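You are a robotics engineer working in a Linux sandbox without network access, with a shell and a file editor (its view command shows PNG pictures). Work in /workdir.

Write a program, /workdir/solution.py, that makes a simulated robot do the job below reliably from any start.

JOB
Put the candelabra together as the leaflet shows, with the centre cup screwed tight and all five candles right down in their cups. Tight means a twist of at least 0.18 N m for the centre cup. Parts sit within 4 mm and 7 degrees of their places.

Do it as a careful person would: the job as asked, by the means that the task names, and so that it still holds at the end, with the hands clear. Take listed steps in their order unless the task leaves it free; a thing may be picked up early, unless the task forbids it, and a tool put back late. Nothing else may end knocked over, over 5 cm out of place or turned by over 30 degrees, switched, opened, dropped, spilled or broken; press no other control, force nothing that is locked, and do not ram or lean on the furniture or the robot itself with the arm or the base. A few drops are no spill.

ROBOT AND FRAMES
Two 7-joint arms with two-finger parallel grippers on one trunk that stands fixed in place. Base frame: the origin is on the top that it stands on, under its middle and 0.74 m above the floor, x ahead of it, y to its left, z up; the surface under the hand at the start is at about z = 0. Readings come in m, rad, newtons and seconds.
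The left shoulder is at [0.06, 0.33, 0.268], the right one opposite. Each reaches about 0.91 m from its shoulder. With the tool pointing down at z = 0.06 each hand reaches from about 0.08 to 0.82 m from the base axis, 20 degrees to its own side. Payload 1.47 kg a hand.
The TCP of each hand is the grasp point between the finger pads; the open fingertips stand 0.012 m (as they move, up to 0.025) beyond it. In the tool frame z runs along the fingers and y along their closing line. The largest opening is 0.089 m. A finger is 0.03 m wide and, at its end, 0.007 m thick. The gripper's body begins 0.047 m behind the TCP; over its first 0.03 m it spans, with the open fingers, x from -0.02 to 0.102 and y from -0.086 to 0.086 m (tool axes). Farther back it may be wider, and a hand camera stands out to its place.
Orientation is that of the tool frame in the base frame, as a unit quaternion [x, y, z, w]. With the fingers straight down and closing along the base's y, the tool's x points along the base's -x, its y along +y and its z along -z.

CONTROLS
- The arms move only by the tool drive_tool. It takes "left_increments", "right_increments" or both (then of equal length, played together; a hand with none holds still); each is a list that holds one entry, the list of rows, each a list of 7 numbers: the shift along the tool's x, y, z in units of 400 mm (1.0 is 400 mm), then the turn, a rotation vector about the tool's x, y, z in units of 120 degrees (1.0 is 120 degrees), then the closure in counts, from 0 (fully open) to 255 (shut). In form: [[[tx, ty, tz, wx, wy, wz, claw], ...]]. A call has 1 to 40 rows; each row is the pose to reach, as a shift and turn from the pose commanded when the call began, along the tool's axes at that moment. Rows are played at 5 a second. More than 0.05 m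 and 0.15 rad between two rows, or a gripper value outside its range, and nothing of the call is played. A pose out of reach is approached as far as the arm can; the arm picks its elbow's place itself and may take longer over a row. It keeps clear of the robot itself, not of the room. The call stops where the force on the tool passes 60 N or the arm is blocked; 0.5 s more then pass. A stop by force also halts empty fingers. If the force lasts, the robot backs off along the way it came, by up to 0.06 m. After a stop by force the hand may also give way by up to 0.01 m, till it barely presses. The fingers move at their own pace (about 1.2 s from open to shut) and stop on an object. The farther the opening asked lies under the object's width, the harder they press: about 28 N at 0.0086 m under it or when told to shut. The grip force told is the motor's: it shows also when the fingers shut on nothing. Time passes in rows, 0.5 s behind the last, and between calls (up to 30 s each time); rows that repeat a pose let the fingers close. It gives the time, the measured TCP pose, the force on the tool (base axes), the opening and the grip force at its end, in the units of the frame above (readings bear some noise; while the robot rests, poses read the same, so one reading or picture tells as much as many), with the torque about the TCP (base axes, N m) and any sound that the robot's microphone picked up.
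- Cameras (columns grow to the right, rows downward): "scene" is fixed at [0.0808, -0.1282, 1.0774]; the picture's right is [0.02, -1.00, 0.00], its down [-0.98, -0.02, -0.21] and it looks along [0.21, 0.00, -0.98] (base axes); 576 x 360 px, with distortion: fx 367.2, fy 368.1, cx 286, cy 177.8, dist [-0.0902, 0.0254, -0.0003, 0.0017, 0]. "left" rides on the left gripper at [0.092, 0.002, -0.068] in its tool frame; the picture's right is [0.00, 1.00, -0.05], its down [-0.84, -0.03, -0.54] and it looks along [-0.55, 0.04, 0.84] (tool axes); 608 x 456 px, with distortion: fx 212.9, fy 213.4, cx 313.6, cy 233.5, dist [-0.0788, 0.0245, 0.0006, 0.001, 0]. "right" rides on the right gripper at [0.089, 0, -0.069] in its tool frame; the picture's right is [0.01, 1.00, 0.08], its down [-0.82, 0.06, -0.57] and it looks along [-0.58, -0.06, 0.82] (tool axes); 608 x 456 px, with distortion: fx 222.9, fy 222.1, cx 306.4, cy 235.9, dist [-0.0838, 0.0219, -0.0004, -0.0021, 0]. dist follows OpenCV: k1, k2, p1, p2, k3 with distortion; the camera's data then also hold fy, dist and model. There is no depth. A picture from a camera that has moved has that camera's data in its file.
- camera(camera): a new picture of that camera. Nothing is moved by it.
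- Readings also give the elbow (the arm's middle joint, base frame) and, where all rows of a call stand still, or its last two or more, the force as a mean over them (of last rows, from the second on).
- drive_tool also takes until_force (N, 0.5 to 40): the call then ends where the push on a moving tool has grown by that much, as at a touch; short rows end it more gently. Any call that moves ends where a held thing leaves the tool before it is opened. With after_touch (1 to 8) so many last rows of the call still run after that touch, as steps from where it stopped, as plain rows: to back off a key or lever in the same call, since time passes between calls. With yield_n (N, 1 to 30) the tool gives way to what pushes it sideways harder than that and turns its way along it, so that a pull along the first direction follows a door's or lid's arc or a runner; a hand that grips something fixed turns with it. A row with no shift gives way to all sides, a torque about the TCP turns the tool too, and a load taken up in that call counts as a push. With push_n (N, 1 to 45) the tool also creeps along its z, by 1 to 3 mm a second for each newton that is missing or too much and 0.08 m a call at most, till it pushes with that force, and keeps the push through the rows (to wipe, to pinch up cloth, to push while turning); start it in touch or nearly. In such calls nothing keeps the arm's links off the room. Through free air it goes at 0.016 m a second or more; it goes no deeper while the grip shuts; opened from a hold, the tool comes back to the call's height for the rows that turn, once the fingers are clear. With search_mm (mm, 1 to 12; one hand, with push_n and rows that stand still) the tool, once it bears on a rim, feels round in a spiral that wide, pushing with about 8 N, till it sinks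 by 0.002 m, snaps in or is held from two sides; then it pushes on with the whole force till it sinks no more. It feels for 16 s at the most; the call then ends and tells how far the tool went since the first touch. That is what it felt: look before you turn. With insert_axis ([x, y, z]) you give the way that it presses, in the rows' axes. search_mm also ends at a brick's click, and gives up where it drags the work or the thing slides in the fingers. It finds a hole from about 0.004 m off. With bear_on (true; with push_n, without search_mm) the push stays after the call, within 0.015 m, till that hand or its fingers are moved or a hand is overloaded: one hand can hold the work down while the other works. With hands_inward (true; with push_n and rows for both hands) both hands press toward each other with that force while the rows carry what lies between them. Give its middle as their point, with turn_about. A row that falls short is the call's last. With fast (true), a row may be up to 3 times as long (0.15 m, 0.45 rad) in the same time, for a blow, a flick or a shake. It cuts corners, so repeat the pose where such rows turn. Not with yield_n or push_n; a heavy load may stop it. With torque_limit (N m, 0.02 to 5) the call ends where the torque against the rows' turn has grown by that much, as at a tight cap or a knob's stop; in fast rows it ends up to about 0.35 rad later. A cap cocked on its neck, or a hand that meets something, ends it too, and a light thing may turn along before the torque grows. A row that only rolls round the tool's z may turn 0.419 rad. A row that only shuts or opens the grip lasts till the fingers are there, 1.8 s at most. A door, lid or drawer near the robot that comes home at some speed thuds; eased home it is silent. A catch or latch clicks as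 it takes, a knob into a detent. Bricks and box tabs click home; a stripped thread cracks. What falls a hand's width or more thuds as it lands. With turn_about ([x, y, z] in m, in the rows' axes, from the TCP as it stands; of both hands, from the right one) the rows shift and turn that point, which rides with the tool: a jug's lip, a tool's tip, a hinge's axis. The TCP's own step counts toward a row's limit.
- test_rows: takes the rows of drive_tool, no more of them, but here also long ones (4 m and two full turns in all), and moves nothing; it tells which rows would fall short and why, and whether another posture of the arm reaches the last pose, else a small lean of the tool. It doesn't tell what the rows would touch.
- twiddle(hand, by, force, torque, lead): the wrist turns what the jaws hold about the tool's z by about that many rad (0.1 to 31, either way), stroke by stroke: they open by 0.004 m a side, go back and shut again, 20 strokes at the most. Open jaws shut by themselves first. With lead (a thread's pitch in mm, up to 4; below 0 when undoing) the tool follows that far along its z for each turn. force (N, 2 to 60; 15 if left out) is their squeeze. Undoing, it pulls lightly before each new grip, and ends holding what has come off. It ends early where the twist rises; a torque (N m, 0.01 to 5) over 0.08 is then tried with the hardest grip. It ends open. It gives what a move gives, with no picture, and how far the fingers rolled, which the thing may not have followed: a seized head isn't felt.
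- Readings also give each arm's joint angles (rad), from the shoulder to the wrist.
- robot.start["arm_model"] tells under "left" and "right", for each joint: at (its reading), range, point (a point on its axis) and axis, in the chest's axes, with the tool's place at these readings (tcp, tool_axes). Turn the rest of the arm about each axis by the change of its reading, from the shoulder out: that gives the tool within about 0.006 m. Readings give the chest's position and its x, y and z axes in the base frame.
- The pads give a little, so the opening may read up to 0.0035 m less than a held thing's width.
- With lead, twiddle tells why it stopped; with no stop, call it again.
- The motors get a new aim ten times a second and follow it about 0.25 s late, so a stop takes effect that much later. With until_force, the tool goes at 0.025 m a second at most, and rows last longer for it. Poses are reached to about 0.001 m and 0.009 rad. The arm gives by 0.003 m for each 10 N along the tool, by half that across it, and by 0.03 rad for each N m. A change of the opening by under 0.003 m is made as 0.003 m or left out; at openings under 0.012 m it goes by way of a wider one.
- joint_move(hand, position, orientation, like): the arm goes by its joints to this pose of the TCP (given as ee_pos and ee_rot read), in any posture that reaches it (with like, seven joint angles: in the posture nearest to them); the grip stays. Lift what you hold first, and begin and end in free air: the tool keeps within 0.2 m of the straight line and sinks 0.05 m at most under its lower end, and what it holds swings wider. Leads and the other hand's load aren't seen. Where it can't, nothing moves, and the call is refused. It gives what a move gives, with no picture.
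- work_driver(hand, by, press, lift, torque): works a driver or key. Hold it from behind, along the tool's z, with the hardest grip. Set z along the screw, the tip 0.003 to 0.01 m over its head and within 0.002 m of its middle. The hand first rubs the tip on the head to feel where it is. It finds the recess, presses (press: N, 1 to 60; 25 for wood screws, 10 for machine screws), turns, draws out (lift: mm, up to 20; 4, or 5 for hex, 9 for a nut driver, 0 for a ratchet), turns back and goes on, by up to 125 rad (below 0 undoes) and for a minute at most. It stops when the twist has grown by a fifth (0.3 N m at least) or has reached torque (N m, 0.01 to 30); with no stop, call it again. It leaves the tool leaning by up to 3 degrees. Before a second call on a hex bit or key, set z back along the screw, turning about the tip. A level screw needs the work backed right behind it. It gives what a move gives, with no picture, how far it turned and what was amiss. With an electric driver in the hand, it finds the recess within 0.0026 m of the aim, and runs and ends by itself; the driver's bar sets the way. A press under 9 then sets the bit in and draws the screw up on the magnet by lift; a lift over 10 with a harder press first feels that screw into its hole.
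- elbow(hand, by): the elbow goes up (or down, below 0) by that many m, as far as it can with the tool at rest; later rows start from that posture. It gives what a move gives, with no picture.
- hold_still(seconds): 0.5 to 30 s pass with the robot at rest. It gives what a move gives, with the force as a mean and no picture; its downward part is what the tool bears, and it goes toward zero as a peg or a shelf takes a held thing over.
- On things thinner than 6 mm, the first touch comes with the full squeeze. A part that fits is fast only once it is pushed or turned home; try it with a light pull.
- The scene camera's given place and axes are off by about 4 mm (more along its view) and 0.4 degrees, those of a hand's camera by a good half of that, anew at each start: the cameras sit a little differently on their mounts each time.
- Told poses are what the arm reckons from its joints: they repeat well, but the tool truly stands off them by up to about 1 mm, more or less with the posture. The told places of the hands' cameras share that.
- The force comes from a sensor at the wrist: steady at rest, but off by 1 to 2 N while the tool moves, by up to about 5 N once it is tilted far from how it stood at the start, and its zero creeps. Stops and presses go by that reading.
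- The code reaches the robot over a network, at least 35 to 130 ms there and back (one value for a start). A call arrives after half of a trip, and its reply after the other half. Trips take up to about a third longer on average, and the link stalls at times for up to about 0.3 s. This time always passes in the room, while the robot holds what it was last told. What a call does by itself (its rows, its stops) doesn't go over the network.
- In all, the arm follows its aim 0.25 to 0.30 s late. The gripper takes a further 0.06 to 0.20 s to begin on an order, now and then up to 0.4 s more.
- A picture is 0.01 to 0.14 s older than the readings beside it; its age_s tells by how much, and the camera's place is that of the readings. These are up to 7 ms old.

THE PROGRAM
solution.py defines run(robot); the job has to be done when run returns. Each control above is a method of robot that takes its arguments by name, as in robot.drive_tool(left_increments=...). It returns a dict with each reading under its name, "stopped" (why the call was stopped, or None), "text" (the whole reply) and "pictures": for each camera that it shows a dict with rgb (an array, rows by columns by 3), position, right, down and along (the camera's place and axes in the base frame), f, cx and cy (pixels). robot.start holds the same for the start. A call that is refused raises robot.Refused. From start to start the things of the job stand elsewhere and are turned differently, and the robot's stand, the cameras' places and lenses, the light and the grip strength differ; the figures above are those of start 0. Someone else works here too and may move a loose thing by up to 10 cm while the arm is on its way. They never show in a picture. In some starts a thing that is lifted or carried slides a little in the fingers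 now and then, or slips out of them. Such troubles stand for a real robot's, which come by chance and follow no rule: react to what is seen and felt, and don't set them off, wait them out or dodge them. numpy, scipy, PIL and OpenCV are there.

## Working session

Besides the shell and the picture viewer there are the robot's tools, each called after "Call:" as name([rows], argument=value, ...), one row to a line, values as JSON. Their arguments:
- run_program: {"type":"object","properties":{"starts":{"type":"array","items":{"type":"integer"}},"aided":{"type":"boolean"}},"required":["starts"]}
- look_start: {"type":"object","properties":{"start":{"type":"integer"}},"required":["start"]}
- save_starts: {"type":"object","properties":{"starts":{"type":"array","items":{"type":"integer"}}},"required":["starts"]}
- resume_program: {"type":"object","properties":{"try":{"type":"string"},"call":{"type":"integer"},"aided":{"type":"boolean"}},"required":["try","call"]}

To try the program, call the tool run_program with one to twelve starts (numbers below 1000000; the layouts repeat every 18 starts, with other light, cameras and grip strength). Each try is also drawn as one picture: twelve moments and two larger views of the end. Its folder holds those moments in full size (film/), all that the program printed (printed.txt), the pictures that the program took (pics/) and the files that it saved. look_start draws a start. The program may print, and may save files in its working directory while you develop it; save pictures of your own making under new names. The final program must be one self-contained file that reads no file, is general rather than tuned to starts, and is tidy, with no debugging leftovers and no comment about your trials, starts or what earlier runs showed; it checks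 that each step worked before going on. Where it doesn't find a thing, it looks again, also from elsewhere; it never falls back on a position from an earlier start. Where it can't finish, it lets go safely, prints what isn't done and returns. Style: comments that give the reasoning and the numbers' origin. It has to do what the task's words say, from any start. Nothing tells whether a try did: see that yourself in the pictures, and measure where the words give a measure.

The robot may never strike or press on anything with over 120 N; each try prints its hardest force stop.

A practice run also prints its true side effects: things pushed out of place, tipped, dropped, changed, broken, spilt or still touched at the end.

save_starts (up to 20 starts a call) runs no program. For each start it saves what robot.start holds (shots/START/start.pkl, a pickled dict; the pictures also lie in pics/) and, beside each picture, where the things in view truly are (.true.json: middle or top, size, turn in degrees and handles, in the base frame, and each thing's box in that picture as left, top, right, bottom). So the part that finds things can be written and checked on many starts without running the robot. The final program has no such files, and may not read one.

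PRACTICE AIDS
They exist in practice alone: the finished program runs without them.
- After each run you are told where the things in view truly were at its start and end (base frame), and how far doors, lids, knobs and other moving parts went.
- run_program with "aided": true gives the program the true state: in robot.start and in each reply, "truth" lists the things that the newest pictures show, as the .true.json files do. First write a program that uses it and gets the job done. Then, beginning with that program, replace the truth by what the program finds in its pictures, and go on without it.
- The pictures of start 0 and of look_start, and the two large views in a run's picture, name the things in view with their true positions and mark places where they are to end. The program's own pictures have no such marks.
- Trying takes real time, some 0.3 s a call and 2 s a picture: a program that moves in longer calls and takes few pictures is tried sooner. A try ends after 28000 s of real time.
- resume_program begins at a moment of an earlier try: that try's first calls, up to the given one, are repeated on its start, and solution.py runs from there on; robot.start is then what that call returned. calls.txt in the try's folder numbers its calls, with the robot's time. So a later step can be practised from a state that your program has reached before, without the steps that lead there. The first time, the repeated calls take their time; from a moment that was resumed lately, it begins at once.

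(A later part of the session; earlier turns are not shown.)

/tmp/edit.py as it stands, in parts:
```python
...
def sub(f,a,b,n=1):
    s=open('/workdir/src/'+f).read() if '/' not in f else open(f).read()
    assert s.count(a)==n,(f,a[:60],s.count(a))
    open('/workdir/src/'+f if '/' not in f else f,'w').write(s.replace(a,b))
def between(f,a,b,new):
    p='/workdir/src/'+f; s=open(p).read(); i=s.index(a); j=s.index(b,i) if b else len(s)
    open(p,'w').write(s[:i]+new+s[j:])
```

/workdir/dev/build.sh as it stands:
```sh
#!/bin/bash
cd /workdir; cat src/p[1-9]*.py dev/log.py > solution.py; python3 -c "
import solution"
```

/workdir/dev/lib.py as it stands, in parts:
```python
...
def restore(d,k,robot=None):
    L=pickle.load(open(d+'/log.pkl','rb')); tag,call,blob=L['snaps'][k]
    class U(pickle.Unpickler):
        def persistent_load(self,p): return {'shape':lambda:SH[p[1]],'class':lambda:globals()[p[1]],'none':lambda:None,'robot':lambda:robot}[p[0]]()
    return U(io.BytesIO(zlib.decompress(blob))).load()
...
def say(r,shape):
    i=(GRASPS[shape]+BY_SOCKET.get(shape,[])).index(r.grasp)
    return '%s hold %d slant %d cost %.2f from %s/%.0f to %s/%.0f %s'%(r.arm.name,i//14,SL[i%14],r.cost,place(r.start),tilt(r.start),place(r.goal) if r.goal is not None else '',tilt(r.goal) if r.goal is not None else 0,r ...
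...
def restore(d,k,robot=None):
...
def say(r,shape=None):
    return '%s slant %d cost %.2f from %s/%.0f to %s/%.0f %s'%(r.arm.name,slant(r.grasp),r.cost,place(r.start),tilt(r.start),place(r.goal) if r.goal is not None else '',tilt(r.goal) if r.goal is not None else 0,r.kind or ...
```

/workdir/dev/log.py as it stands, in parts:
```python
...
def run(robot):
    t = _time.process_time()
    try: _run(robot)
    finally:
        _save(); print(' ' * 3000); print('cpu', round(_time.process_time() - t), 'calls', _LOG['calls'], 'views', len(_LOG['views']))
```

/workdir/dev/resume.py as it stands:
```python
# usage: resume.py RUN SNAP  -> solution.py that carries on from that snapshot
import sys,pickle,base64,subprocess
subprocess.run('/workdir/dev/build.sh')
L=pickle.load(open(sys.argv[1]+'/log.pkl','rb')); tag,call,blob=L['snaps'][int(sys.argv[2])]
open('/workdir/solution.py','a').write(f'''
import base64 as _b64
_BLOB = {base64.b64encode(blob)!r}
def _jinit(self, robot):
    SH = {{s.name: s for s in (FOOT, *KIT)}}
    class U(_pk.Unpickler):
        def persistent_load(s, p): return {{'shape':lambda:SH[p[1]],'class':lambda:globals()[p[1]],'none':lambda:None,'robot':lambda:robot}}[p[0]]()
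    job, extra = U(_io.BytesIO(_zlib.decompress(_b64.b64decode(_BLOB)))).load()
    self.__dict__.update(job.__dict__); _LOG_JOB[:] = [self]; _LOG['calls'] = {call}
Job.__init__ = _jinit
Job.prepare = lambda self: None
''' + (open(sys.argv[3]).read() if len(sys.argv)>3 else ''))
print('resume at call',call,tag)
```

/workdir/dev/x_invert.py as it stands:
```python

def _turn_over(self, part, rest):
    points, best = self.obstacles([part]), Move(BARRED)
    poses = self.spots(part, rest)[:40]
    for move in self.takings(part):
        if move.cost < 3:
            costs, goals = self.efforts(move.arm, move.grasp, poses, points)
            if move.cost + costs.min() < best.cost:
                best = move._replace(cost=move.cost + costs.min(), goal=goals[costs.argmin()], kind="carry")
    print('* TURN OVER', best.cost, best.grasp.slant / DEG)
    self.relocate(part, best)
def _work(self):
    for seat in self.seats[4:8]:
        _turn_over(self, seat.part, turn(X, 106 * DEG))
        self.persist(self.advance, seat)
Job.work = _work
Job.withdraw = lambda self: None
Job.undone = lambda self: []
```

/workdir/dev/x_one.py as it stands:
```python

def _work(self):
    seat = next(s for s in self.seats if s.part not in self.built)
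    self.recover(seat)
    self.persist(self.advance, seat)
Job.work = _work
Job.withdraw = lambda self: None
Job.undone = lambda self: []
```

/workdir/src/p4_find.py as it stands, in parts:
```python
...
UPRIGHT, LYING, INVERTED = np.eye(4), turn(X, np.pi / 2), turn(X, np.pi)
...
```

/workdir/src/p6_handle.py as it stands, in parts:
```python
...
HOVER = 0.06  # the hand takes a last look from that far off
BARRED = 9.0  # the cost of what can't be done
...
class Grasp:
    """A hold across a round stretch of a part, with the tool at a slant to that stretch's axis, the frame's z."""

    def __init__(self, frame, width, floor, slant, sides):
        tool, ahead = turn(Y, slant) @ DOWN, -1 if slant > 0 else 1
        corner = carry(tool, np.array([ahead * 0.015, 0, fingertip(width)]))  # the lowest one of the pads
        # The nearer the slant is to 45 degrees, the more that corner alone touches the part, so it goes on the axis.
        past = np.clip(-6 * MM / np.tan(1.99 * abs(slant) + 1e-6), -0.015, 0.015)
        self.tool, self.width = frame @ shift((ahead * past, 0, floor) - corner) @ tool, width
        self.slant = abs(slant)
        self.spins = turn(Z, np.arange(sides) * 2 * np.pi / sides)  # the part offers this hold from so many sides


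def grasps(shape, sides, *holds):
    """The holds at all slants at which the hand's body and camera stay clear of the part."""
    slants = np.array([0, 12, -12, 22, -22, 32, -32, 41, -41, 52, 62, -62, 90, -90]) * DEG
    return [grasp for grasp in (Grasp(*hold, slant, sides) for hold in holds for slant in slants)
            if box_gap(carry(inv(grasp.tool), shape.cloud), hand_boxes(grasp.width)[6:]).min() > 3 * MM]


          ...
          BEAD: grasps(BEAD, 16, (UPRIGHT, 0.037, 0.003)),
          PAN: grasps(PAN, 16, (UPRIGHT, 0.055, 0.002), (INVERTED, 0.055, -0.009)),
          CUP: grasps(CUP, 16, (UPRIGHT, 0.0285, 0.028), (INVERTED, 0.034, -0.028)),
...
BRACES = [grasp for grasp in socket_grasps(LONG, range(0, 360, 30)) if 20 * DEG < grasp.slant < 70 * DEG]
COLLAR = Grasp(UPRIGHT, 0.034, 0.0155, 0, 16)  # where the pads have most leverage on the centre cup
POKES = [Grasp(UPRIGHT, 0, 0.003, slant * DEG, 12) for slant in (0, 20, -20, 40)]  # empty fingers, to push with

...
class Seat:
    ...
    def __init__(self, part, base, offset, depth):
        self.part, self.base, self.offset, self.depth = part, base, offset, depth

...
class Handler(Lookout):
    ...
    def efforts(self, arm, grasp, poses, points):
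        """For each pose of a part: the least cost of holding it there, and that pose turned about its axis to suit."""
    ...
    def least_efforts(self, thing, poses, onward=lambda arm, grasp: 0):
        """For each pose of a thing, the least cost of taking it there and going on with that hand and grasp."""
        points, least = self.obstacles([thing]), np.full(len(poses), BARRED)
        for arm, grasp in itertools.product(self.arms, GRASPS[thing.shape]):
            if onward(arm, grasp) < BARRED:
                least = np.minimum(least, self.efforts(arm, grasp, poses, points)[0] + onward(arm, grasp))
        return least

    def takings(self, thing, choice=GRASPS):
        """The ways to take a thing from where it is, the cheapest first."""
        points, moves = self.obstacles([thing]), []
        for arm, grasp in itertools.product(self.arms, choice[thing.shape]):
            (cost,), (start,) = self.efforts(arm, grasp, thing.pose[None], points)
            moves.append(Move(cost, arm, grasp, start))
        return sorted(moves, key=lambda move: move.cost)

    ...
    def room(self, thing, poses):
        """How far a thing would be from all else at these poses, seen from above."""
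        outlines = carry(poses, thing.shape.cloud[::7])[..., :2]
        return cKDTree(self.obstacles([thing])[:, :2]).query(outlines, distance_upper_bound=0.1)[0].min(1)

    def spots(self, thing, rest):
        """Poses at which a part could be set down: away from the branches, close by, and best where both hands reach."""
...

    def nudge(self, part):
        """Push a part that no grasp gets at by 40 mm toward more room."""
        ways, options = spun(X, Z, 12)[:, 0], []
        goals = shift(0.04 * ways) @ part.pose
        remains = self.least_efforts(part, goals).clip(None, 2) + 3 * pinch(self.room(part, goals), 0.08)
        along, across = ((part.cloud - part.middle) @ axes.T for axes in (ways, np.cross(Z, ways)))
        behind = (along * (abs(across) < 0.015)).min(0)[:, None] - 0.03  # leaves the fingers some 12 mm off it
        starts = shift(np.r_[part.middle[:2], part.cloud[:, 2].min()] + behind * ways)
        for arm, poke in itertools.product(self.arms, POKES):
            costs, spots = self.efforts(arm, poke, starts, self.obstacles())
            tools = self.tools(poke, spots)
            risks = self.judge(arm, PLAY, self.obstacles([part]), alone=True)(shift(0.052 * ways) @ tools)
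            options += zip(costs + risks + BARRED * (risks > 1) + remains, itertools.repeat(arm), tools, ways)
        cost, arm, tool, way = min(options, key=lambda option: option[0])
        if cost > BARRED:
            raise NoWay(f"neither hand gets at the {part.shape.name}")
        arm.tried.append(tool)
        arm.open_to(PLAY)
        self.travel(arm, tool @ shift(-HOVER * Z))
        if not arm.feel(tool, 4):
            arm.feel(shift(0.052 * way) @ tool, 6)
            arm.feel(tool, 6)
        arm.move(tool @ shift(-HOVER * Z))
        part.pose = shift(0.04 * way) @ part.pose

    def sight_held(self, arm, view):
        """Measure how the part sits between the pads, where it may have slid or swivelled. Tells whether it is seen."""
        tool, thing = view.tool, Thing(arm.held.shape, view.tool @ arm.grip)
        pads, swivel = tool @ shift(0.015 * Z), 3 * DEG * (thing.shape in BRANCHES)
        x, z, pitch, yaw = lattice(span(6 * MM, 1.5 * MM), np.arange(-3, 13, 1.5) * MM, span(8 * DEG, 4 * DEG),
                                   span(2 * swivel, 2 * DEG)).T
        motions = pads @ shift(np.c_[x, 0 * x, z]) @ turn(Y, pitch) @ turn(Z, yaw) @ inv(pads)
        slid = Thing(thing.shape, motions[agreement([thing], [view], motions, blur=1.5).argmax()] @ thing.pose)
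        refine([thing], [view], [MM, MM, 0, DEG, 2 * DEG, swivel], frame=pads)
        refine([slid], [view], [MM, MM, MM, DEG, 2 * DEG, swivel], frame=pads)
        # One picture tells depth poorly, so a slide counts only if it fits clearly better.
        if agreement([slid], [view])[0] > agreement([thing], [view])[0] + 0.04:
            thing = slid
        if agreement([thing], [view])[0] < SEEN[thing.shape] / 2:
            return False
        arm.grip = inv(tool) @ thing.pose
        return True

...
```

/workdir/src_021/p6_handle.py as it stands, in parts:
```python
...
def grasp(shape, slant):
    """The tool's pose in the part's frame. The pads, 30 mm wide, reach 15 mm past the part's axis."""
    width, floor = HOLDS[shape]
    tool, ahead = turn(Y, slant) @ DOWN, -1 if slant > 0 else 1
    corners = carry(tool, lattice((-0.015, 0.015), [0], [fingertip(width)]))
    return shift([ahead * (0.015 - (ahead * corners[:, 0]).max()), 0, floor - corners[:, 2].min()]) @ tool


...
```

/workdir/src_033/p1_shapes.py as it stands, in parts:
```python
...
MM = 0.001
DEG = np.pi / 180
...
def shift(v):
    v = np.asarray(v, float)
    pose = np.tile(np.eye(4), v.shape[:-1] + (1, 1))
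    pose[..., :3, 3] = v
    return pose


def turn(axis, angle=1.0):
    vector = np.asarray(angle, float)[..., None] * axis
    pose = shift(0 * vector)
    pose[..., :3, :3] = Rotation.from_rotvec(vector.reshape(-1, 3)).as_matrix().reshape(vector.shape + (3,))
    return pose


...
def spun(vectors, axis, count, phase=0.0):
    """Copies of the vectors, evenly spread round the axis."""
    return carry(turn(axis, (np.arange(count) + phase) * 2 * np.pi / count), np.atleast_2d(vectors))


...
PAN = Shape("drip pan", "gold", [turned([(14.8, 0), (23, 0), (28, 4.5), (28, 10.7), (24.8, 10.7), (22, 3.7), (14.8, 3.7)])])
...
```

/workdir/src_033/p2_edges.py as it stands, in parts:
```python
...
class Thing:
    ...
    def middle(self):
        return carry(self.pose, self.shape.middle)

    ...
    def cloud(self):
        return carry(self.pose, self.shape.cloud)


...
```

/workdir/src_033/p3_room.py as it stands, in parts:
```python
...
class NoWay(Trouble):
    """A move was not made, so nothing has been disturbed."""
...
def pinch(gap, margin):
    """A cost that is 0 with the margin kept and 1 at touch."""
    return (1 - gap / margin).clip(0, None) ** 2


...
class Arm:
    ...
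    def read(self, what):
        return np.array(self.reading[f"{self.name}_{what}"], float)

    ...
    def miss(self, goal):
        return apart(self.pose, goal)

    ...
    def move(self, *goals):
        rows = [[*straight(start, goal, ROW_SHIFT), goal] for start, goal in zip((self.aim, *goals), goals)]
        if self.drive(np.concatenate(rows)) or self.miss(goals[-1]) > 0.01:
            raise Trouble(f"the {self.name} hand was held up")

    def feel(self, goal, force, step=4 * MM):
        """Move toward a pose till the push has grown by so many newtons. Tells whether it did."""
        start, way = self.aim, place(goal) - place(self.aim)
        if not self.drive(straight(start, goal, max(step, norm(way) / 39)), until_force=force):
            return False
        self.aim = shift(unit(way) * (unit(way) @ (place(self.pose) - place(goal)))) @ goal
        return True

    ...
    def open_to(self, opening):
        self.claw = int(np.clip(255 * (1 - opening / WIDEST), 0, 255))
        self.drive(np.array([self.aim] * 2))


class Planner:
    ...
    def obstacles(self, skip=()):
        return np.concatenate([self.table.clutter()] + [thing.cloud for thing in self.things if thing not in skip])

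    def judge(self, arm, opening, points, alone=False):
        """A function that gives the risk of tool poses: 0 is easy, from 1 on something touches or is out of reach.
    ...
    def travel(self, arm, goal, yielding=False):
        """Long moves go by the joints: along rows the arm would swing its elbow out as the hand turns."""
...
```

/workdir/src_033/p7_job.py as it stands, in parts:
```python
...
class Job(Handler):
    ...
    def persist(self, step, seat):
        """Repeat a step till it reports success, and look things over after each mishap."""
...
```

Call:
resume_program(try="033_start215", call=267, aided=true)

```text
start 215: the program crashed; ended at 671 s after 0 calls; force stops 0; side effects: none; picture: runs/037_start215/film.png
truly, at the start (base frame, m): long branch middle [0.671, 0.184, 0.013], turned -125.0 degrees; spacer bead middle [0.313, 0.277, 0.003], turned 80.0 degrees; short branch middle [0.399, -0.106, 0.013], turned -151.0 degrees; drip pan middle [0.565, 0.366, -0.003], turned 16.0 degrees; drip pan middle [0.548, 0.264, -0.003], turned 94.0 degrees; drip pan middle [0.68, 0.379, -0.003], turned 43.0 degrees; drip pan middle [0.372, 0.21, -0.003], turned -117.0 degrees; red candle middle [0.264, 0.011, 0.046], turned -29.0 degrees; red candle middle [0.216, -0.025, 0.046], turned -160.0 degrees; red candle middle [0.167, -0.06, 0.046], turned -15.0 degrees; red candle middle [0.275, -0.056, 0.046], turned -118.0 degrees; red candle middle [0.227, -0.091, 0.046], turned -110.0 degrees; centre cup middle [0.33, 0.028, 0.009], turned 139.0 degrees; candelabra foot middle [0.445, 0.13, 0.072], turned -85.0 degrees; leaflet middle [0.821, 0.111, 0.124], turned -130.0 degrees; candle holder block middle [0.233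, -0.049, 0.004], turned -144.0 degrees
truly, at the end (base frame, m): long branch middle [0.445, 0.131, 0.108], turned -176.0 degrees; spacer bead middle [0.445, 0.13, 0.114], turned 61.0 degrees; short branch middle [0.445, 0.13, 0.146], turned 94.0 degrees; drip pan middle [0.565, 0.366, -0.003], turned 16.0 degrees; drip pan middle [0.548, 0.264, -0.003], turned 94.0 degrees; drip pan middle [0.68, 0.379, -0.003], turned 43.0 degrees; drip pan middle [0.372, 0.21, -0.003], turned -117.0 degrees; red candle middle [0.264, 0.01, 0.046], turned -29.0 degrees; red candle middle [0.216, -0.025, 0.046], turned -160.0 degrees; red candle middle [0.167, -0.06, 0.046], turned -15.0 degrees; red candle middle [0.275, -0.056, 0.046], turned -118.0 degrees; red candle middle [0.226, -0.091, 0.046], turned -110.0 degrees; centre cup middle [0.445, 0.13, 0.164], turned -10.0 degrees; candelabra foot middle [0.445, 0.13, 0.072], turned -85.0 degrees; candle holder block middle [0.233, -0.049, 0.004], turned -144.0 degrees; leaflet middle [0.821, 0.111, 0.124], turned -130.0 degrees
                                                                                                                                                                                                                                                                                                                                                                                                                                                                                                                                                                                                                                                                                                                                                                                                                                                                                                                                                                                                                                                                                                                                                                                                                                                                                                                                                            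                                                                                                                                                                                                                                                                                                                                                                                                              
cpu 1 calls 267 views 0
Traceback (most recent call last):
  File "solution.py", line 2011, in run
    try: _run(robot)
         ~~~~^^^^^^^
  File "solution.py", line 1908, in run
    job.work()
    ~~~~~~~~^^
  File "solution.py", line 2038, in _work
    _turn_over(self, seat.part, turn(X, 106 * DEG))
    ~~~~~~~~~~^^^^^^^^^^^^^^^^^^^^^^^^^^^^^^^^^^^^^
  File "solution.py", line 2034, in _turn_over
    print('* TURN OVER', best.cost, best.grasp.slant / DEG)
                                    ^^^^^^^^^^^^^^^^
AttributeError: 'NoneType' object has no attribute 'slant'
```

```bash
cd /workdir && grep -n "TROUBLE\|\* plan\|\* nudge\|identify\|TURN\|feel<take\|open_to<take\|set_down \|gauge\|sight_held" runs/037_start215/printed.txt | sed 's/ e \[[^]]*\]//; s/ M \[[^]]*\]//; s/ q \[[^]]*\]//; s/  */ /g' | cut -c1-170 | head -90
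```

```text
18: print('* TURN OVER', best.cost, best.grasp.slant / DEG)
```

```bash
cd /workdir && python3 - <<'E'
exec(open('dev/lib.py').read())
job,seat=restore('runs/033_start215',7)
for s in job.seats[4:8]:
    part=s.part; points=job.obstacles([part]); poses=job.spots(part,turn(X,104*DEG))[:48]
    print(part.middle)
    for m in job.takings(part):
        if m.cost<9 and m.grasp.slant>0.6:
            c,g=job.efforts(m.arm,m.grasp,poses,points); print('  ',say(m),c.min().round(2))
E
```

```text
[ 0.37  0.21 -0.  ]
   right slant 62 cost 2.95 from [ 0.37  0.21 -0.01]/0 to /0  2.93
   left slant 62 cost 3.44 from [ 0.37  0.21 -0.01]/0 to /0  2.11
[ 0.55  0.26 -0.  ]
   left slant 52 cost 0.27 from [ 0.55  0.26 -0.01]/0 to /0  18.28
   left slant 41 cost 0.27 from [ 0.55  0.26 -0.01]/0 to /0  18.28
   left slant 62 cost 0.40 from [ 0.55  0.26 -0.01]/0 to /0  0.83
   left slant -41 cost 0.94 from [ 0.55  0.26 -0.01]/0 to /0  0.32
[ 0.56  0.37 -0.  ]
   left slant 41 cost 0.28 from [ 0.56  0.37 -0.01]/0 to /0  18.28
   left slant 52 cost 0.28 from [ 0.56  0.37 -0.01]/0 to /0  18.28
   left slant 62 cost 0.28 from [ 0.56  0.37 -0.01]/0 to /0  0.83
   left slant -41 cost 0.94 from [ 0.56  0.37 -0.01]/0 to /0  0.32
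[ 0.68  0.38 -0.  ]
   left slant 41 cost 0.32 from [ 0.68  0.38 -0.01]/0 to /0  18.28
   left slant 52 cost 0.32 from [ 0.68  0.38 -0.01]/0 to /0  18.28
   left slant 62 cost 0.32 from [ 0.68  0.38 -0.01]/0 to /0  0.83
   left slant -41 cost 0.99 from [ 0.68  0.38 -0.01]/0 to /0  0.32
```

```bash
cd /workdir && sed -i 's/self.seats\[4:8\]/self.seats[5:8]/; s/106 \* DEG/104 * DEG/; s/\[:40\]/[:48]/' dev/x_invert.py && python3 dev/resume.py runs/033_start215 7 dev/x_invert.py
```

```text
resume at call 267 advance
```

Call:
resume_program(try="033_start215", call=267, aided=true)

```text
start 215: the program ran to its end; ended at 686 s after 8 calls; force stops 0; side effects: none; picture: runs/038_start215/film.png
truly, at the start (base frame, m): long branch middle [0.671, 0.184, 0.013], turned -125.0 degrees; spacer bead middle [0.313, 0.277, 0.003], turned 80.0 degrees; short branch middle [0.399, -0.106, 0.013], turned -151.0 degrees; drip pan middle [0.565, 0.366, -0.003], turned 16.0 degrees; drip pan middle [0.548, 0.264, -0.003], turned 94.0 degrees; drip pan middle [0.68, 0.379, -0.003], turned 43.0 degrees; drip pan middle [0.372, 0.21, -0.003], turned -117.0 degrees; red candle middle [0.264, 0.011, 0.046], turned -29.0 degrees; red candle middle [0.216, -0.025, 0.046], turned -160.0 degrees; red candle middle [0.167, -0.06, 0.046], turned -15.0 degrees; red candle middle [0.275, -0.056, 0.046], turned -118.0 degrees; red candle middle [0.227, -0.091, 0.046], turned -110.0 degrees; centre cup middle [0.33, 0.028, 0.009], turned 139.0 degrees; candelabra foot middle [0.445, 0.13, 0.072], turned -85.0 degrees; leaflet middle [0.821, 0.111, 0.124], turned -130.0 degrees; candle holder block middle [0.233, -0.049, 0.004], turned -144.0 degrees
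truly, at the end (base frame, m): long branch middle [0.445, 0.131, 0.108], turned -176.0 degrees; spacer bead middle [0.445, 0.13, 0.114], turned 61.0 degrees; short branch middle [0.445, 0.13, 0.146], turned 94.0 degrees; drip pan middle [0.565, 0.366, -0.003], turned 16.0 degrees; drip pan middle [0.492, 0.292, -0.003], turned 94.0 degrees; drip pan middle [0.68, 0.379, -0.003], turned 43.0 degrees; drip pan middle [0.372, 0.21, -0.003], turned -117.0 degrees; red candle middle [0.264, 0.01, 0.046], turned -29.0 degrees; red candle middle [0.216, -0.025, 0.046], turned -160.0 degrees; red candle middle [0.167, -0.06, 0.046], turned -15.0 degrees; red candle middle [0.275, -0.056, 0.046], turned -118.0 degrees; red candle middle [0.226, -0.091, 0.046], turned -110.0 degrees; centre cup middle [0.445, 0.13, 0.164], turned -10.0 degrees; candelabra foot middle [0.445, 0.13, 0.072], turned -85.0 degrees; wax taper tin middle [0.363, -0.419, 0.058], turned -98.0 degrees; silver polish tin middle [0.238, -0.451, 0.043], turned -179.0 degrees
                                                                                                                                                                                                                                                                                                                                                                                                                                                                                                                                                                                                                                                                                                                                                                                                                                                                                                                                                                                                                                                                                                                                                                                                                                                                                                                                                                                                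                                                                                                                                                                                                                                                                                                                                                                                                                                                                                                                                                                                                                                                                                                                                                                                                                                                                                                                                                                                                                                                                                                                                                                           
cpu 3 calls 275 views 1
```

```bash
cd /workdir && cat > dev/grasps.sh <<'E'
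#!/bin/bash
grep "TROUBLE\|\* plan\|\* nudge\|identify\|TURN\|feel<take\|feel<set_down\|feel<drag\|feel<nudge\|gauge\|sight_held\|open_to<take" /workdir/runs/$1/printed.txt | sed 's/ e \[[^]]*\]//; s/ M \[[^]]*\]//; s/ q \[[^]]*\]//; s/ t [0-9.]* / /; s/  */ /g; s/STOP stopped in.*/STOP/' | cut -c1-150 | head -${2:-90}
E
chmod +x dev/grasps.sh; dev/grasps.sh 038_start215
```

```text
* TURN OVER 1.2324348136250554 62.0
 [268] open_to<take<pick l [445.6 130.3 251.3] yaw 116.2 lean 0.0 F [0. 0.1 0.1] op 74.8 
 TROUBLE the drip pan is not where it was [snap 0]
```

```bash
cd /workdir && python3 - <<'E'
s=open('dev/x_invert.py').read()
s=s.replace("        _turn_over(self, seat.part, turn(X, 104 * DEG))","        self.persist(lambda seat: _turn_over(self, seat.part, turn(X, 104 * DEG)) or True, seat)")
open('dev/x_invert.py','w').write(s)
s=open('dev/log.py').read()
print("' ' * 3000" in s)
E
python3 dev/resume.py runs/033_start215 7 dev/x_invert.py
```

```text
True
resume at call 267 advance
```

Call:
resume_program(try="033_start215", call=267, aided=true)

```text
start 215: the program ran to its end; ended at 1349 s after 337 calls; force stops 0; side effects: none; picture: runs/039_start215/film.png
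truly, at the start (base frame, m): long branch middle [0.671, 0.184, 0.013], turned -125.0 degrees; spacer bead middle [0.313, 0.277, 0.003], turned 80.0 degrees; short branch middle [0.399, -0.106, 0.013], turned -151.0 degrees; drip pan middle [0.565, 0.366, -0.003], turned 16.0 degrees; drip pan middle [0.548, 0.264, -0.003], turned 94.0 degrees; drip pan middle [0.68, 0.379, -0.003], turned 43.0 degrees; drip pan middle [0.372, 0.21, -0.003], turned -117.0 degrees; red candle middle [0.264, 0.011, 0.046], turned -29.0 degrees; red candle middle [0.216, -0.025, 0.046], turned -160.0 degrees; red candle middle [0.167, -0.06, 0.046], turned -15.0 degrees; red candle middle [0.275, -0.056, 0.046], turned -118.0 degrees; red candle middle [0.227, -0.091, 0.046], turned -110.0 degrees; centre cup middle [0.33, 0.028, 0.009], turned 139.0 degrees; candelabra foot middle [0.445, 0.13, 0.072], turned -85.0 degrees; leaflet middle [0.821, 0.111, 0.124], turned -130.0 degrees; candle holder block middle [0.233, -0.049, 0.004], turned -144.0 degrees
truly, at the end (base frame, m): long branch middle [0.445, 0.131, 0.108], turned -176.0 degrees; spacer bead middle [0.445, 0.13, 0.114], turned 62.0 degrees; short branch middle [0.445, 0.13, 0.146], turned 94.0 degrees; drip pan middle [0.439, 0.215, 0.148], turned -68.0 degrees; drip pan middle [0.56, 0.139, 0.11], turned -40.0 degrees; drip pan middle [0.451, 0.045, 0.148], turned 167.0 degrees; drip pan middle [0.372, 0.21, -0.003], turned -117.0 degrees; red candle middle [0.264, 0.01, 0.046], turned -29.0 degrees; red candle middle [0.216, -0.025, 0.046], turned -160.0 degrees; red candle middle [0.167, -0.06, 0.046], turned -15.0 degrees; red candle middle [0.275, -0.056, 0.046], turned -118.0 degrees; red candle middle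 [0.226, -0.091, 0.046], turned -110.0 degrees; centre cup middle [0.445, 0.13, 0.164], turned -10.0 degrees; candelabra foot middle [0.445, 0.13, 0.072], turned -85.0 degrees; silver polish tin middle [0.238, -0.451, 0.043], turned -179.0 degrees; wax taper tin middle [0.363, -0.419, 0.058], turned -98.0 degrees
                                                                                                                                                                                                                                                                                                                                                                                                                                                                                                                                                                                                                                                                                                                                                                                                                                                                                                                                                                                                                                                                                                                                                                                                                                                                                                                                                                                                                                                                                                                                                                                                                                                                                                                                                                                                                                                                                                                                                                                                                                                                                                                                                                     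                                                                                                                                                                                                                                                                                                                                                                                                   
cpu 117 calls 604 views 76
```

```bash
cd /workdir && dev/grasps.sh 039_start215
```

```text
* TURN OVER 1.2324348136250554 62.0
 [268] open_to<take<pick l [445.6 130.3 251.3] yaw 116.2 lean 0.0 F [0. 0.1 0. ] op 74.8 
 TROUBLE the drip pan is not where it was [snap 0]
* identify drip pan 0.86 err [ 0.6 -0.4 0.4] tilt 0.0/0 (1.8s)
* TURN OVER 1.1715271662990967 62.0
 [303] open_to<take<pick l [475.7 307.3 95.4] yaw 60.2 lean 20.0 F [-0.3 0.1 0. ] op 74.8 
 [306] feel<take<pick l [468.9 313. 18.4] yaw 89.8 lean 61.7 F [-1.4 -0.3 0.1] op 74.8 
 [307] open_to<take<pick l [469.6 313.5 18.2] yaw 89.9 lean 61.9 F [-1.2 -0.3 0.6] op 55.5 
* sight_held drip pan agree 0.79 moved [0.1 0.3 0.1] [-0.1 0.3 0. ] err [-0.2 -0.4 0.9] tilt 103.9/104 (0.1s)
 [317] feel<set_down<relocate l [444.5 -95.9 23.6] yaw 45.1 lean 42.2 F [-0.4 0.7 0.1] op 55.5 STOP
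* identify drip pan 0.90 err [0.7 0.1 0.1] tilt 180.0/180 (2.3s)
* plan #5 drip pan left slant -118 cost 2.94 from [ 0.45 -0.1 0. ]/180 to [ 0.42 -0.16 0.02]/77 carry (20.7s)
 [342] open_to<take<pick l [379.8 330. 340.2] yaw -88.4 lean 0.2 F [-0.1 0.5 -0.2] op 75.6 
 [350] feel<take<pick l [ 441. -103.3 19.2] yaw -135.1 lean 62.0 F [-0.5 0. -0.7] op 75.6 
 [351] open_to<take<pick l [ 441. -103.5 19.5] yaw -135.3 lean 62.0 F [-0.6 0.1 -0.5] op 55.5 
* sight_held drip pan agree 0.75 moved [-0.7 -0.4 0.4] [-0.1 1.3 -0. ] err [0.6 0.1 0.6] tilt 78.1/77 (0.1s)
 [358] feel<set_down<relocate l [ 403.2 -177. 22. ] yaw 44.9 lean 42.3 F [-0.4 0.6 0.4] op 55.5 STOP
* identify drip pan 0.85 err [-0.1 -0.5 0.4] tilt 0.0/0 (2.0s)
* plan #5 drip pan left slant -0 cost 0.15 from [ 0.4 -0.18 -0.01]/0 to [0.56 0.14 0.1 ]/0 fit (2.2s)
 [387] open_to<take<pick l [ 408.1 -173.5 108.9] yaw 60.0 lean 0.3 F [-0.2 0. 0.4] op 74.8 
 [390] feel<take<pick l [ 405. -176.2 16.3] yaw 67.4 lean 0.3 F [-0.3 0.2 0.4] op 74.8 
 [391] open_to<take<pick l [ 404.9 -176.1 16.4] yaw 67.4 lean 0.3 F [-0.3 0.2 0.5] op 55.2 
* sight_held drip pan agree 0.79 moved [-0.2 0.2 0. ] [-0.1 0.3 0. ] err [-0.9 0.7 0.8] tilt 0.4/0 (0.1s)
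* gauge drip pan rise 0.1 agree 0.88 err [0.3 0.4 0.2] tilt 0.0/0 (0.3s)
* TURN OVER 1.0992024119297472 62.0
 [403] open_to<take<pick l [560.2 138.7 196.3] yaw 161.9 lean 0.3 F [-0.2 0.3 0.3] op 75.6 
 [406] feel<take<pick l [564.9 374.5 18.8] yaw 90.0 lean 62.1 F [-1.5 -0.2 0.6] op 75.6 
 [407] open_to<take<pick l [564.9 374.8 18.7] yaw 90.0 lean 62.1 F [-1.5 -0.2 0.8] op 54.0 
* sight_held drip pan agree 0.80 moved [-0.2 0.1 -0.2] [-0. -0.8 -0. ] err [ 0.3 -0.2 1. ] tilt 104.8/104 (0.1s)
 [415] feel<set_down<relocate l [444.6 -96.7 23.5] yaw 44.9 lean 41.3 F [-0.6 0.7 0.3] op 54.0 STOP
* identify drip pan 0.89 err [0.5 0.1 0.1] tilt 180.0/180 (2.4s)
* plan #6 drip pan left slant -118 cost 2.89 from [ 0.45 -0.1 0. ]/180 to [ 0.42 -0.16 0.02]/77 carry (21.2s)
 [442] open_to<take<pick l [379.9 329.8 339.9] yaw -88.4 lean 0.2 F [-0.4 0.3 0.4] op 74.8 
 [450] feel<take<pick l [ 441.5 -104.4 18.7] yaw -135.2 lean 61.9 F [-0.7 0.4 -0.3] op 74.8 
 [451] open_to<take<pick l [ 441.4 -104.4 18.8] yaw -135.2 lean 61.9 F [-0.7 0.3 -0.1] op 55.2 
* sight_held drip pan agree 0.74 moved [-0.3 0.4 0.3] [0.1 1.3 0. ] err [-0.2 0.4 0.9] tilt 78.2/77 (0.1s)
 [458] feel<set_down<relocate l [ 403.9 -177. 22.5] yaw 44.8 lean 42.3 F [-0.3 0.3 0.7] op 55.2 STOP
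* identify drip pan 0.85 err [ 0.6 -0.1 0.4] tilt 0.0/0 (1.9s)
* plan #6 drip pan left slant -0 cost 0.13 from [ 0.4 -0.19 -0.01]/0 to [0.44 0.22 0.14]/0 fit (1.8s)
 [487] open_to<take<pick l [ 403.8 -183.3 109.6] yaw 60.0 lean 0.1 F [-0.1 0.4 0.2] op 74.8 
 [490] feel<take<pick l [ 401.5 -185.5 16. ] yaw 112.4 lean 0.1 F [0.1 0.1 0.1] op 74.8 
 [491] open_to<take<pick l [ 401.6 -185.6 16.1] yaw 112.4 lean 0.1 F [0. 0.3 0.3] op 54.8 
* sight_held drip pan agree 0.63 moved [-0.5 -0.2 0. ] [-0.2 0.5 0. ] err [-0.1 -1.2 0.2] tilt 0.5/0 (0.1s)
* gauge drip pan rise 0.9 agree 0.68 err [0.3 0.2 0.2] tilt 0.0/0 (0.4s)
* TURN OVER 1.1465523921672602 62.0
 [503] open_to<take<pick l [439.5 215.5 236.8] yaw -108.4 lean 0.6 F [-0.3 0.7 0.3] op 75.2 
 [507] feel<take<pick l [677. 387.3 18.6] yaw 112.6 lean 62.2 F [-1.7 -0.2 0.2] op 75.2 
 [508] open_to<take<pick l [677.1 387.3 18.8] yaw 112.6 lean 62.2 F [-1.6 -0.1 0.4] op 55.2 
* sight_held drip pan agree 0.78 moved [0.5 0.7 0.1] [0.1 0.3 0. ] err [-0.9 -1.1 0.4] tilt 103.8/104 (0.1s)
 [516] feel<set_down<relocate l [444.5 -96.7 23. ] yaw 45.3 lean 42.1 F [-0.8 0.6 0.5] op 55.2 STOP
* identify drip pan 0.89 err [-11.2 -25.6 -62.9] tilt 180.0/104 (2.3s)
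* plan #7 drip pan left slant -118 cost 2.91 from [ 0.45 -0.1 0. ]/180 to [ 0.41 -0.16 0.02]/77 carry (20.4s)
 [543] open_to<take<pick l [380. 330.5 340. ] yaw -88.3 lean 0.2 F [0. 0.5 0.6] op 74.8 
 [551] feel<take<pick l [ 441.4 -111.9 18.5] yaw -135.0 lean 62.1 F [-0.4 0.4 0.2] op 74.8 
 [552] open_to<take<pick l [ 441.9 -111.9 18.4] yaw -135.0 lean 62.1 F [-0.3 0.3 0.2] op 56.0 
* sight_held drip pan agree 0.76 moved [-0.4 -0.2 0.4] [-0.3 1.5 0. ] err [1. 0.1 1. ] tilt 78.6/77 (0.1s)
 [559] feel<set_down<relocate l [ 396.3 -159.6 23.2] yaw -0.4 lean 42.5 F [-1.2 0.1 1.1] op 56.0 STOP
* identify drip pan 0.84 err [ 0.4 -0.9 0.4] tilt 0.0/0 (2.0s)
* plan #7 drip pan left slant -0 cost 0.12 from [ 0.39 -0.17 -0.01]/0 to [0.45 0.05 0.14]/0 fit (1.9s)
 [589] open_to<take<pick l [ 393.1 -167.9 109.4] yaw 60.1 lean 0.2 F [-0.1 0.5 0.3] op 75.6 
 [592] feel<take<pick l [ 390.4 -170. 16.4] yaw 44.9 lean 0.0 F [-0.2 0.1 0.4] op 75.6 
 [593] open_to<take<pick l [ 390.7 -170.3 16.6] yaw 44.9 lean 0.0 F [ 0.1 -0.3 2.1] op 55.2 
* sight_held drip pan agree 0.67 moved [-0.1 -0. 0. ] [-0.1 0.1 0. ] err [-0.3 0.7 0. ] tilt 0.1/0 (0.1s)
* gauge drip pan rise 0.8 agree 0.90 err [0.4 0.3 0.2] tilt 0.0/0 (0.4s)
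```

```bash
cd /workdir && python3 - <<'E'
exec(open('dev/lib.py').read())
for d,k in (('runs/033_start100',15),('runs/036_start100',9)):
    job,seat=restore(d,k); part=seat.part; print(part.middle)
    start=shift(np.r_[part.middle[:2],job.table.level])[None]
    for arm in job.arms:
        for s in (0,12,-12,20,-20,30,-30,40,-40,55):
            g=Grasp(UPRIGHT,0,0.003,s*DEG,24)
            c,p=job.efforts(arm,g,start,job.obstacles([part]))
            if c[0]<9: print('  ',arm.name,s,c.round(2),(p[0]@g.tool)[:3,2])
E
```

```text
[0.17 0.24 0.  ]
   right -12 [1.78] [-0.15  0.15 -0.98]
   right -20 [1.05] [-0.33  0.09 -0.94]
   right -30 [1.05] [-0.35  0.35 -0.87]
   right -40 [3.03] [-0.32  0.56 -0.77]
[0.16 0.25 0.  ]
   right -30 [2.48] [-0.35  0.35 -0.87]
```

```bash
cd /workdir && python3 - <<'E'
exec(open('dev/edit.py').read())
between('p6_handle.py','    def nudge(self, part):','    def sight_held','''    def nudge(self, part):
        """Shift a part that no grasp gets at by 40 mm toward more room: from behind, or a pan by its hole."""
        ways, options = spun(X, Z, 12)[:, 0], []
        goals = shift(0.04 * ways) @ part.pose
        remains = self.least_efforts(part, goals).clip(None, 3) + 3 * pinch(self.room(part, goals), 0.08)
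        along, across = ((part.cloud - part.middle) @ axes.T for axes in (ways, np.cross(Z, ways)))
        behind = (along * (abs(across) < 0.015)).min(0)[:, None] - 0.03  # leaves the fingers some 12 mm off it
        starts = [(behind * ways, self.obstacles())] + [(0 * ways, self.obstacles([part]))] * (part.shape is PAN)
        for arm, poke, (offsets, points) in itertools.product(self.arms, POKES, starts):
            costs, spots = self.efforts(arm, poke, shift(np.r_[part.middle[:2], part.cloud[:, 2].min()] + offsets), points)
            tools, risk = self.tools(poke, spots), self.judge(arm, 0, self.obstacles([part]), alone=True)
            risks = np.max([risk(shift(0.052 * ways) @ tools @ shift(back * Z)) for back in (0, -HOVER)], 0)
            options += zip(costs + risks + BARRED * (risks > 1) + remains, itertools.repeat(arm), tools, ways)
        cost, arm, tool, way = min(options, key=lambda option: option[0])
        if cost > BARRED:
            raise NoWay(f"neither hand gets at the {part.shape.name}")
        arm.tried.append(tool)
        arm.open_to(0)
        self.travel(arm, tool @ shift(-HOVER * Z))
        arm.feel(tool, 4)
        if arm.miss(tool) < 0.01:
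            arm.feel(shift(0.052 * way) @ arm.aim, 6)
            arm.move(shift(-4 * MM * way) @ arm.aim)
        arm.feel(arm.aim @ shift(-HOVER * Z), 12)
        part.pose = shift(0.04 * way) @ part.pose

''')
sub('p6_handle.py','for slant in (0, 20, -20, 40)]  # empty fingers, to push with','for slant in (0, 20, -20, 40, -30)]  # shut fingers, to push with')
E
cat dev/edit.py; grep -n "def sight_held" -B4 src/p6_handle.py; python3 dev/resume.py runs/033_start100 10 dev/x_one.py
```

```text
import sys
def sub(f,a,b,n=1):
    s=open('/workdir/src/'+f).read() if '/' not in f else open(f).read()
    assert s.count(a)==n,(f,a[:60],s.count(a))
    open('/workdir/src/'+f if '/' not in f else f,'w').write(s.replace(a,b))
def between(f,a,b,new):
    p='/workdir/src/'+f; s=open(p).read(); i=s.index(a); j=s.index(b,i) if b else len(s)
    open(p,'w').write(s[:i]+new+s[j:])
297-            arm.move(shift(-4 * MM * way) @ arm.aim)
298-        arm.feel(arm.aim @ shift(-HOVER * Z), 12)
299-        part.pose = shift(0.04 * way) @ part.pose
300-
301:    def sight_held(self, arm, view):
resume at call 286 recover
```

Call:
resume_program(try="033_start100", call=286, aided=true)

```text
start 100: the program ran to its end; ended at 2145 s after 784 calls; force stops 0; side effects: none; picture: runs/040_start100/film.png
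truly, at the start (base frame, m): long branch middle [0.55, 0.266, 0.017], turned -124.0 degrees; spacer bead middle [0.195, 0.0, 0.007], turned -54.0 degrees; short branch middle [0.512, -0.011, 0.017], turned 129.0 degrees; drip pan middle [0.235, 0.275, 0.002], turned 73.0 degrees; drip pan middle [0.405, 0.382, 0.002], turned -155.0 degrees; drip pan middle [0.485, 0.548, 0.002], turned 114.0 degrees; drip pan middle [0.59, 0.483, 0.002], turned 71.0 degrees; red candle middle [0.129, 0.177, 0.05], turned 85.0 degrees; red candle middle [0.082, 0.139, 0.05], turned -134.0 degrees; red candle middle [0.035, 0.102, 0.05], turned 128.0 degrees; red candle middle [0.143, 0.111, 0.05], turned -5.0 degrees; red candle middle [0.096, 0.073, 0.05], turned 87.0 degrees; centre cup middle [0.347, 0.038, 0.019], turned -131.0 degrees; candelabra foot middle [0.368, 0.195, 0.077], turned -113.0 degrees; leaflet middle [0.732, 0.184, 0.129], turned -136.0 degrees
truly, at the end (base frame, m): long branch middle [0.365, 0.198, 0.112], turned -25.0 degrees; spacer bead middle [0.365, 0.198, 0.118], turned -5.0 degrees; short branch middle [0.365, 0.198, 0.15], turned -116.0 degrees; drip pan middle [0.469, 0.149, 0.115], turned 27.0 degrees; drip pan middle [0.151, 0.247, 0.002], turned 7.0 degrees; drip pan middle [0.485, 0.548, 0.002], turned 114.0 degrees; drip pan middle [0.59, 0.483, 0.002], turned 71.0 degrees; red candle middle [0.128, 0.176, 0.05], turned 86.0 degrees; red candle middle [0.081, 0.139, 0.05], turned -134.0 degrees; red candle middle [0.035, 0.102, 0.05], turned 128.0 degrees; red candle middle [0.142, 0.111, 0.05], turned -5.0 degrees; red candle middle [0.096, 0.073, 0.05], turned 87.0 degrees; centre cup middle [0.365, 0.198, 0.168], turned -52.0 degrees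; candle holder block middle [0.1, 0.116, 0.008], turned -141.0 degrees; candelabra foot middle [0.365, 0.198, 0.077], turned -116.0 degrees
                                                                                                                                                                                                                                                                                                                                                                                                                                                                                                                                                                                                                                                                                                                                                                                                                                                                                                                                                                                                                                                                                                                                                                                                                                                                                                                                                                                                                                                                                                                                                                                                                                                                                                                                                                                                                                                                                                                                                                                                                                                                                                                                                                                                                                                                                                                                                   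                                                                                                                                                                                                                   
cpu 304 calls 1059 views 259
```

```bash
cd /workdir && dev/grasps.sh 040_start100 60
```

```text
* identify drip pan 0.86 err [ 0.3 -0.9 0. ] tilt 180.0/180 (1.9s)
* plan #5 drip pan right slant 168 cost 6.87 from [0.17 0.24 0.01]/180 to [ 0.38 -0. 0.01]/180 carry (43.2s)
 [315] open_to<take<pick r [204.5 165.9 105.1] yaw -60.1 lean 19.8 F [-0.3 0.1 0.4] op 75.5 
 [322] feel<take<pick r [172.2 235.9 33.7] yaw 157.3 lean 12.2 F [0.3 1.1 1.3] op 75.5 STOP
 [324] open_to<take<pick r [172.6 235.2 37.5] yaw 157.3 lean 12.2 F [-0.5 0.1 0.1] op 61.5 
 [325] feel<take<pick r [169.4 235.9 23.6] yaw 157.3 lean 12.2 F [-0.3 0.2 0.3] op 61.5 
 [326] open_to<take<pick r [171.4 240.1 32.7] yaw 157.6 lean 12.3 F [ 0.3 0.3 11.1] op 22.4 
 TROUBLE the drip pan is not between the fingers as it should be [snap 2]
 TROUBLE the right arm refused a move: it found no way there; nothing moved [snap 4]
* identify drip pan 0.86 err [-0.5 -1.7 0. ] tilt 180.0/180 (2.4s)
 TROUBLE neither hand gets at the drip pan [snap 6]
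 TROUBLE the right arm refused a move: it found no way there; nothing moved [snap 8]
* identify drip pan 0.85 err [-0.4 -1.8 0. ] tilt 180.0/180 (4.2s)
 TROUBLE neither hand gets at the drip pan [snap 10]
 TROUBLE the right arm refused a move: it found no way there; nothing moved [snap 12]
* identify drip pan 0.86 err [-0.3 -1.6 0. ] tilt 180.0/180 (4.3s)
 TROUBLE neither hand gets at the drip pan [snap 14]
 TROUBLE the right arm refused a move: it found no way there; nothing moved [snap 16]
* identify drip pan 0.86 err [-0.4 -1.4 0. ] tilt 180.0/180 (4.5s)
 TROUBLE neither hand gets at the drip pan [snap 18]
 TROUBLE the right arm refused a move: it found no way there; nothing moved [snap 20]
* identify drip pan 0.85 err [-0.4 -1.6 0. ] tilt 180.0/180 (4.4s)
 TROUBLE neither hand gets at the drip pan [snap 22]
 TROUBLE the right arm refused a move: it found no way there; nothing moved [snap 24]
* identify drip pan 0.85 err [-0.4 -1.7 0. ] tilt 180.0/180 (4.2s)
 TROUBLE neither hand gets at the drip pan [snap 26]
 TROUBLE the right arm refused a move: it found no way there; nothing moved [snap 28]
* identify drip pan 0.87 err [-0.4 -1.4 0. ] tilt 180.0/180 (3.7s)
 TROUBLE neither hand gets at the drip pan [snap 30]
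 TROUBLE the right arm refused a move: it found no way there; nothing moved [snap 32]
* identify drip pan 0.86 err [-0.3 -1.5 0. ] tilt 180.0/180 (4.3s)
 TROUBLE neither hand gets at the drip pan [snap 34]
 TROUBLE the right arm refused a move: it found no way there; nothing moved [snap 36]
* identify drip pan 0.86 err [-0.3 -1.6 0. ] tilt 180.0/180 (4.4s)
 TROUBLE neither hand gets at the drip pan [snap 38]
 TROUBLE the right arm refused a move: it found no way there; nothing moved [snap 40]
* identify drip pan 0.85 err [-0.4 -1.6 0. ] tilt 180.0/180 (4.4s)
 TROUBLE neither hand gets at the drip pan [snap 42]
 TROUBLE the right arm refused a move: it found no way there; nothing moved [snap 44]
* identify drip pan 0.86 err [-0.4 -1.3 0. ] tilt 180.0/180 (4.4s)
 TROUBLE neither hand gets at the drip pan [snap 46]
```

```bash
cd /workdir && python3 - <<'E'
exec(open('dev/edit.py').read())
sub('p6_handle.py','def __init__(self, frame, width, floor, slant, sides):','def __init__(self, slant, sides, frame, width, floor, bite=6 * MM):')
sub('p6_handle.py','np.clip(-6 * MM / np.tan','np.clip(-bite / np.tan')
sub('p6_handle.py','Grasp(*hold, slant, sides)','Grasp(slant, sides, *hold)')
sub('p6_handle.py','(INVERTED, 0.055, -0.009))','(INVERTED, 0.055, -0.009, 2 * MM)),  # its rim is only 6 mm high#')
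sub('p6_handle.py','high#,','high')
sub('p6_handle.py','Grasp(UPRIGHT, 0.034, 0.0155, 0, 16)','Grasp(0, 16, UPRIGHT, 0.034, 0.0155)')
sub('p6_handle.py','Grasp(UPRIGHT, 0, 0.003, slant * DEG, 12)','Grasp(slant * DEG, 12, UPRIGHT, 0, 0.003)')
E
sed -n 14,52p src/p6_handle.py; python3 dev/resume.py runs/033_start100 10 dev/x_one.py
```

```text
DRAGGED = shift(0.012 * Z)


class Grasp:
    """A hold across a round stretch of a part, with the tool at a slant to that stretch's axis, the frame's z."""

    def __init__(self, slant, sides, frame, width, floor, bite=6 * MM):
        tool, ahead = turn(Y, slant) @ DOWN, -1 if slant > 0 else 1
        corner = carry(tool, np.array([ahead * 0.015, 0, fingertip(width)]))  # the lowest one of the pads
        # The nearer the slant is to 45 degrees, the more that corner alone touches the part, so it goes on the axis.
        past = np.clip(-bite / np.tan(1.99 * abs(slant) + 1e-6), -0.015, 0.015)
        self.tool, self.width = frame @ shift((ahead * past, 0, floor) - corner) @ tool, width
        self.slant = abs(slant)
        self.spins = turn(Z, np.arange(sides) * 2 * np.pi / sides)  # the part offers this hold from so many sides


def grasps(shape, sides, *holds):
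    """The holds at all slants at which the hand's body and camera stay clear of the part."""
    slants = np.array([0, 12, -12, 22, -22, 32, -32, 41, -41, 52, 62, -62, 90, -90]) * DEG
    return [grasp for grasp in (Grasp(slant, sides, *hold) for hold in holds for slant in slants)
            if box_gap(carry(inv(grasp.tool), shape.cloud), hand_boxes(grasp.width)[6:]).min() > 3 * MM]


# Each hold gives its frame, its width, and the height in that frame down to which the fingers reach: just clear of the
# table, of a collar or bow, or of the candles next door.
GRASPS = {LONG: grasps(LONG, 2, (UPRIGHT, 0.032, 0.003), (INVERTED, 0.032, -0.016)),
          SHORT: grasps(SHORT, 2, (UPRIGHT, 0.032, 0.003), (INVERTED, 0.032, -0.016)),
          BEAD: grasps(BEAD, 16, (UPRIGHT, 0.037, 0.003)),
          PAN: grasps(PAN, 16, (UPRIGHT, 0.055, 0.002), (INVERTED, 0.055, -0.009, 2 * MM)),  # its rim is only 6 mm high
          CUP: grasps(CUP, 16, (UPRIGHT, 0.0285, 0.028), (INVERTED, 0.034, -0.028)),
          CANDLE: grasps(CANDLE, 16, (UPRIGHT, 0.021, 0.058), (INVERTED, 0.021, -0.04))}


def socket_grasps(shape, rolls):
    arm, floor = {LONG: (0.115, 0.022), SHORT: (0.085, 0.029)}[shape]
    return grasps(shape, 1, *((shift(x * X) @ turn(Z, roll * DEG), 0.028, floor) for x, roll in lattice((-arm, arm), rolls)))


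# With the jaws closing along a branch, a fallen one can be rolled back up.
resume at call 286 recover
```

Call:
resume_program(try="033_start100", call=286, aided=true)

```text
start 100: the program ran to its end; ended at 1358 s after 270 calls; force stops 0; side effects: none; picture: runs/041_start100/film.png
truly, at the start (base frame, m): long branch middle [0.55, 0.266, 0.017], turned -124.0 degrees; spacer bead middle [0.195, 0.0, 0.007], turned -54.0 degrees; short branch middle [0.512, -0.011, 0.017], turned 129.0 degrees; drip pan middle [0.235, 0.275, 0.002], turned 73.0 degrees; drip pan middle [0.405, 0.382, 0.002], turned -155.0 degrees; drip pan middle [0.485, 0.548, 0.002], turned 114.0 degrees; drip pan middle [0.59, 0.483, 0.002], turned 71.0 degrees; red candle middle [0.129, 0.177, 0.05], turned 85.0 degrees; red candle middle [0.082, 0.139, 0.05], turned -134.0 degrees; red candle middle [0.035, 0.102, 0.05], turned 128.0 degrees; red candle middle [0.143, 0.111, 0.05], turned -5.0 degrees; red candle middle [0.096, 0.073, 0.05], turned 87.0 degrees; centre cup middle [0.347, 0.038, 0.019], turned -131.0 degrees; candelabra foot middle [0.368, 0.195, 0.077], turned -113.0 degrees; leaflet middle [0.732, 0.184, 0.129], turned -136.0 degrees
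truly, at the end (base frame, m): long branch middle [0.365, 0.198, 0.112], turned -26.0 degrees; spacer bead middle [0.366, 0.198, 0.118], turned -5.0 degrees; short branch middle [0.365, 0.199, 0.15], turned -116.0 degrees; drip pan middle [0.469, 0.148, 0.115], turned 26.0 degrees; drip pan middle [0.262, 0.248, 0.115], turned -68.0 degrees; drip pan middle [0.485, 0.548, 0.002], turned 114.0 degrees; drip pan middle [0.59, 0.483, 0.002], turned 71.0 degrees; red candle middle [0.124, 0.172, 0.05], turned 86.0 degrees; red candle middle [0.078, 0.134, 0.05], turned -133.0 degrees; red candle middle [0.031, 0.096, 0.05], turned 129.0 degrees; red candle middle [0.139, 0.107, 0.05], turned -4.0 degrees; red candle middle [0.093, 0.068, 0.05], turned 88.0 degrees; centre cup middle [0.365, 0.198, 0.168], turned -52.0 degrees; candelabra foot middle [0.365, 0.198, 0.077], turned -117.0 degrees; candle holder block middle [0.097, 0.111, 0.008], turned -140.0 degrees
                                                                                                                                                                                                                                                                                                                                                                                                                                                                                                                                                                                                                                                                                                                                                                                                                                                                                                                                                                                                                                                                                                                                                                                                                                                                                                                                                                                                                                                                            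                                                                                                                                                                                                                                                                                                                                                                                                                                                                                                                                                                                                                                                                                                                                                                                                                                                                                                                                                                                                                                                                                            
cpu 229 calls 553 views 61
```

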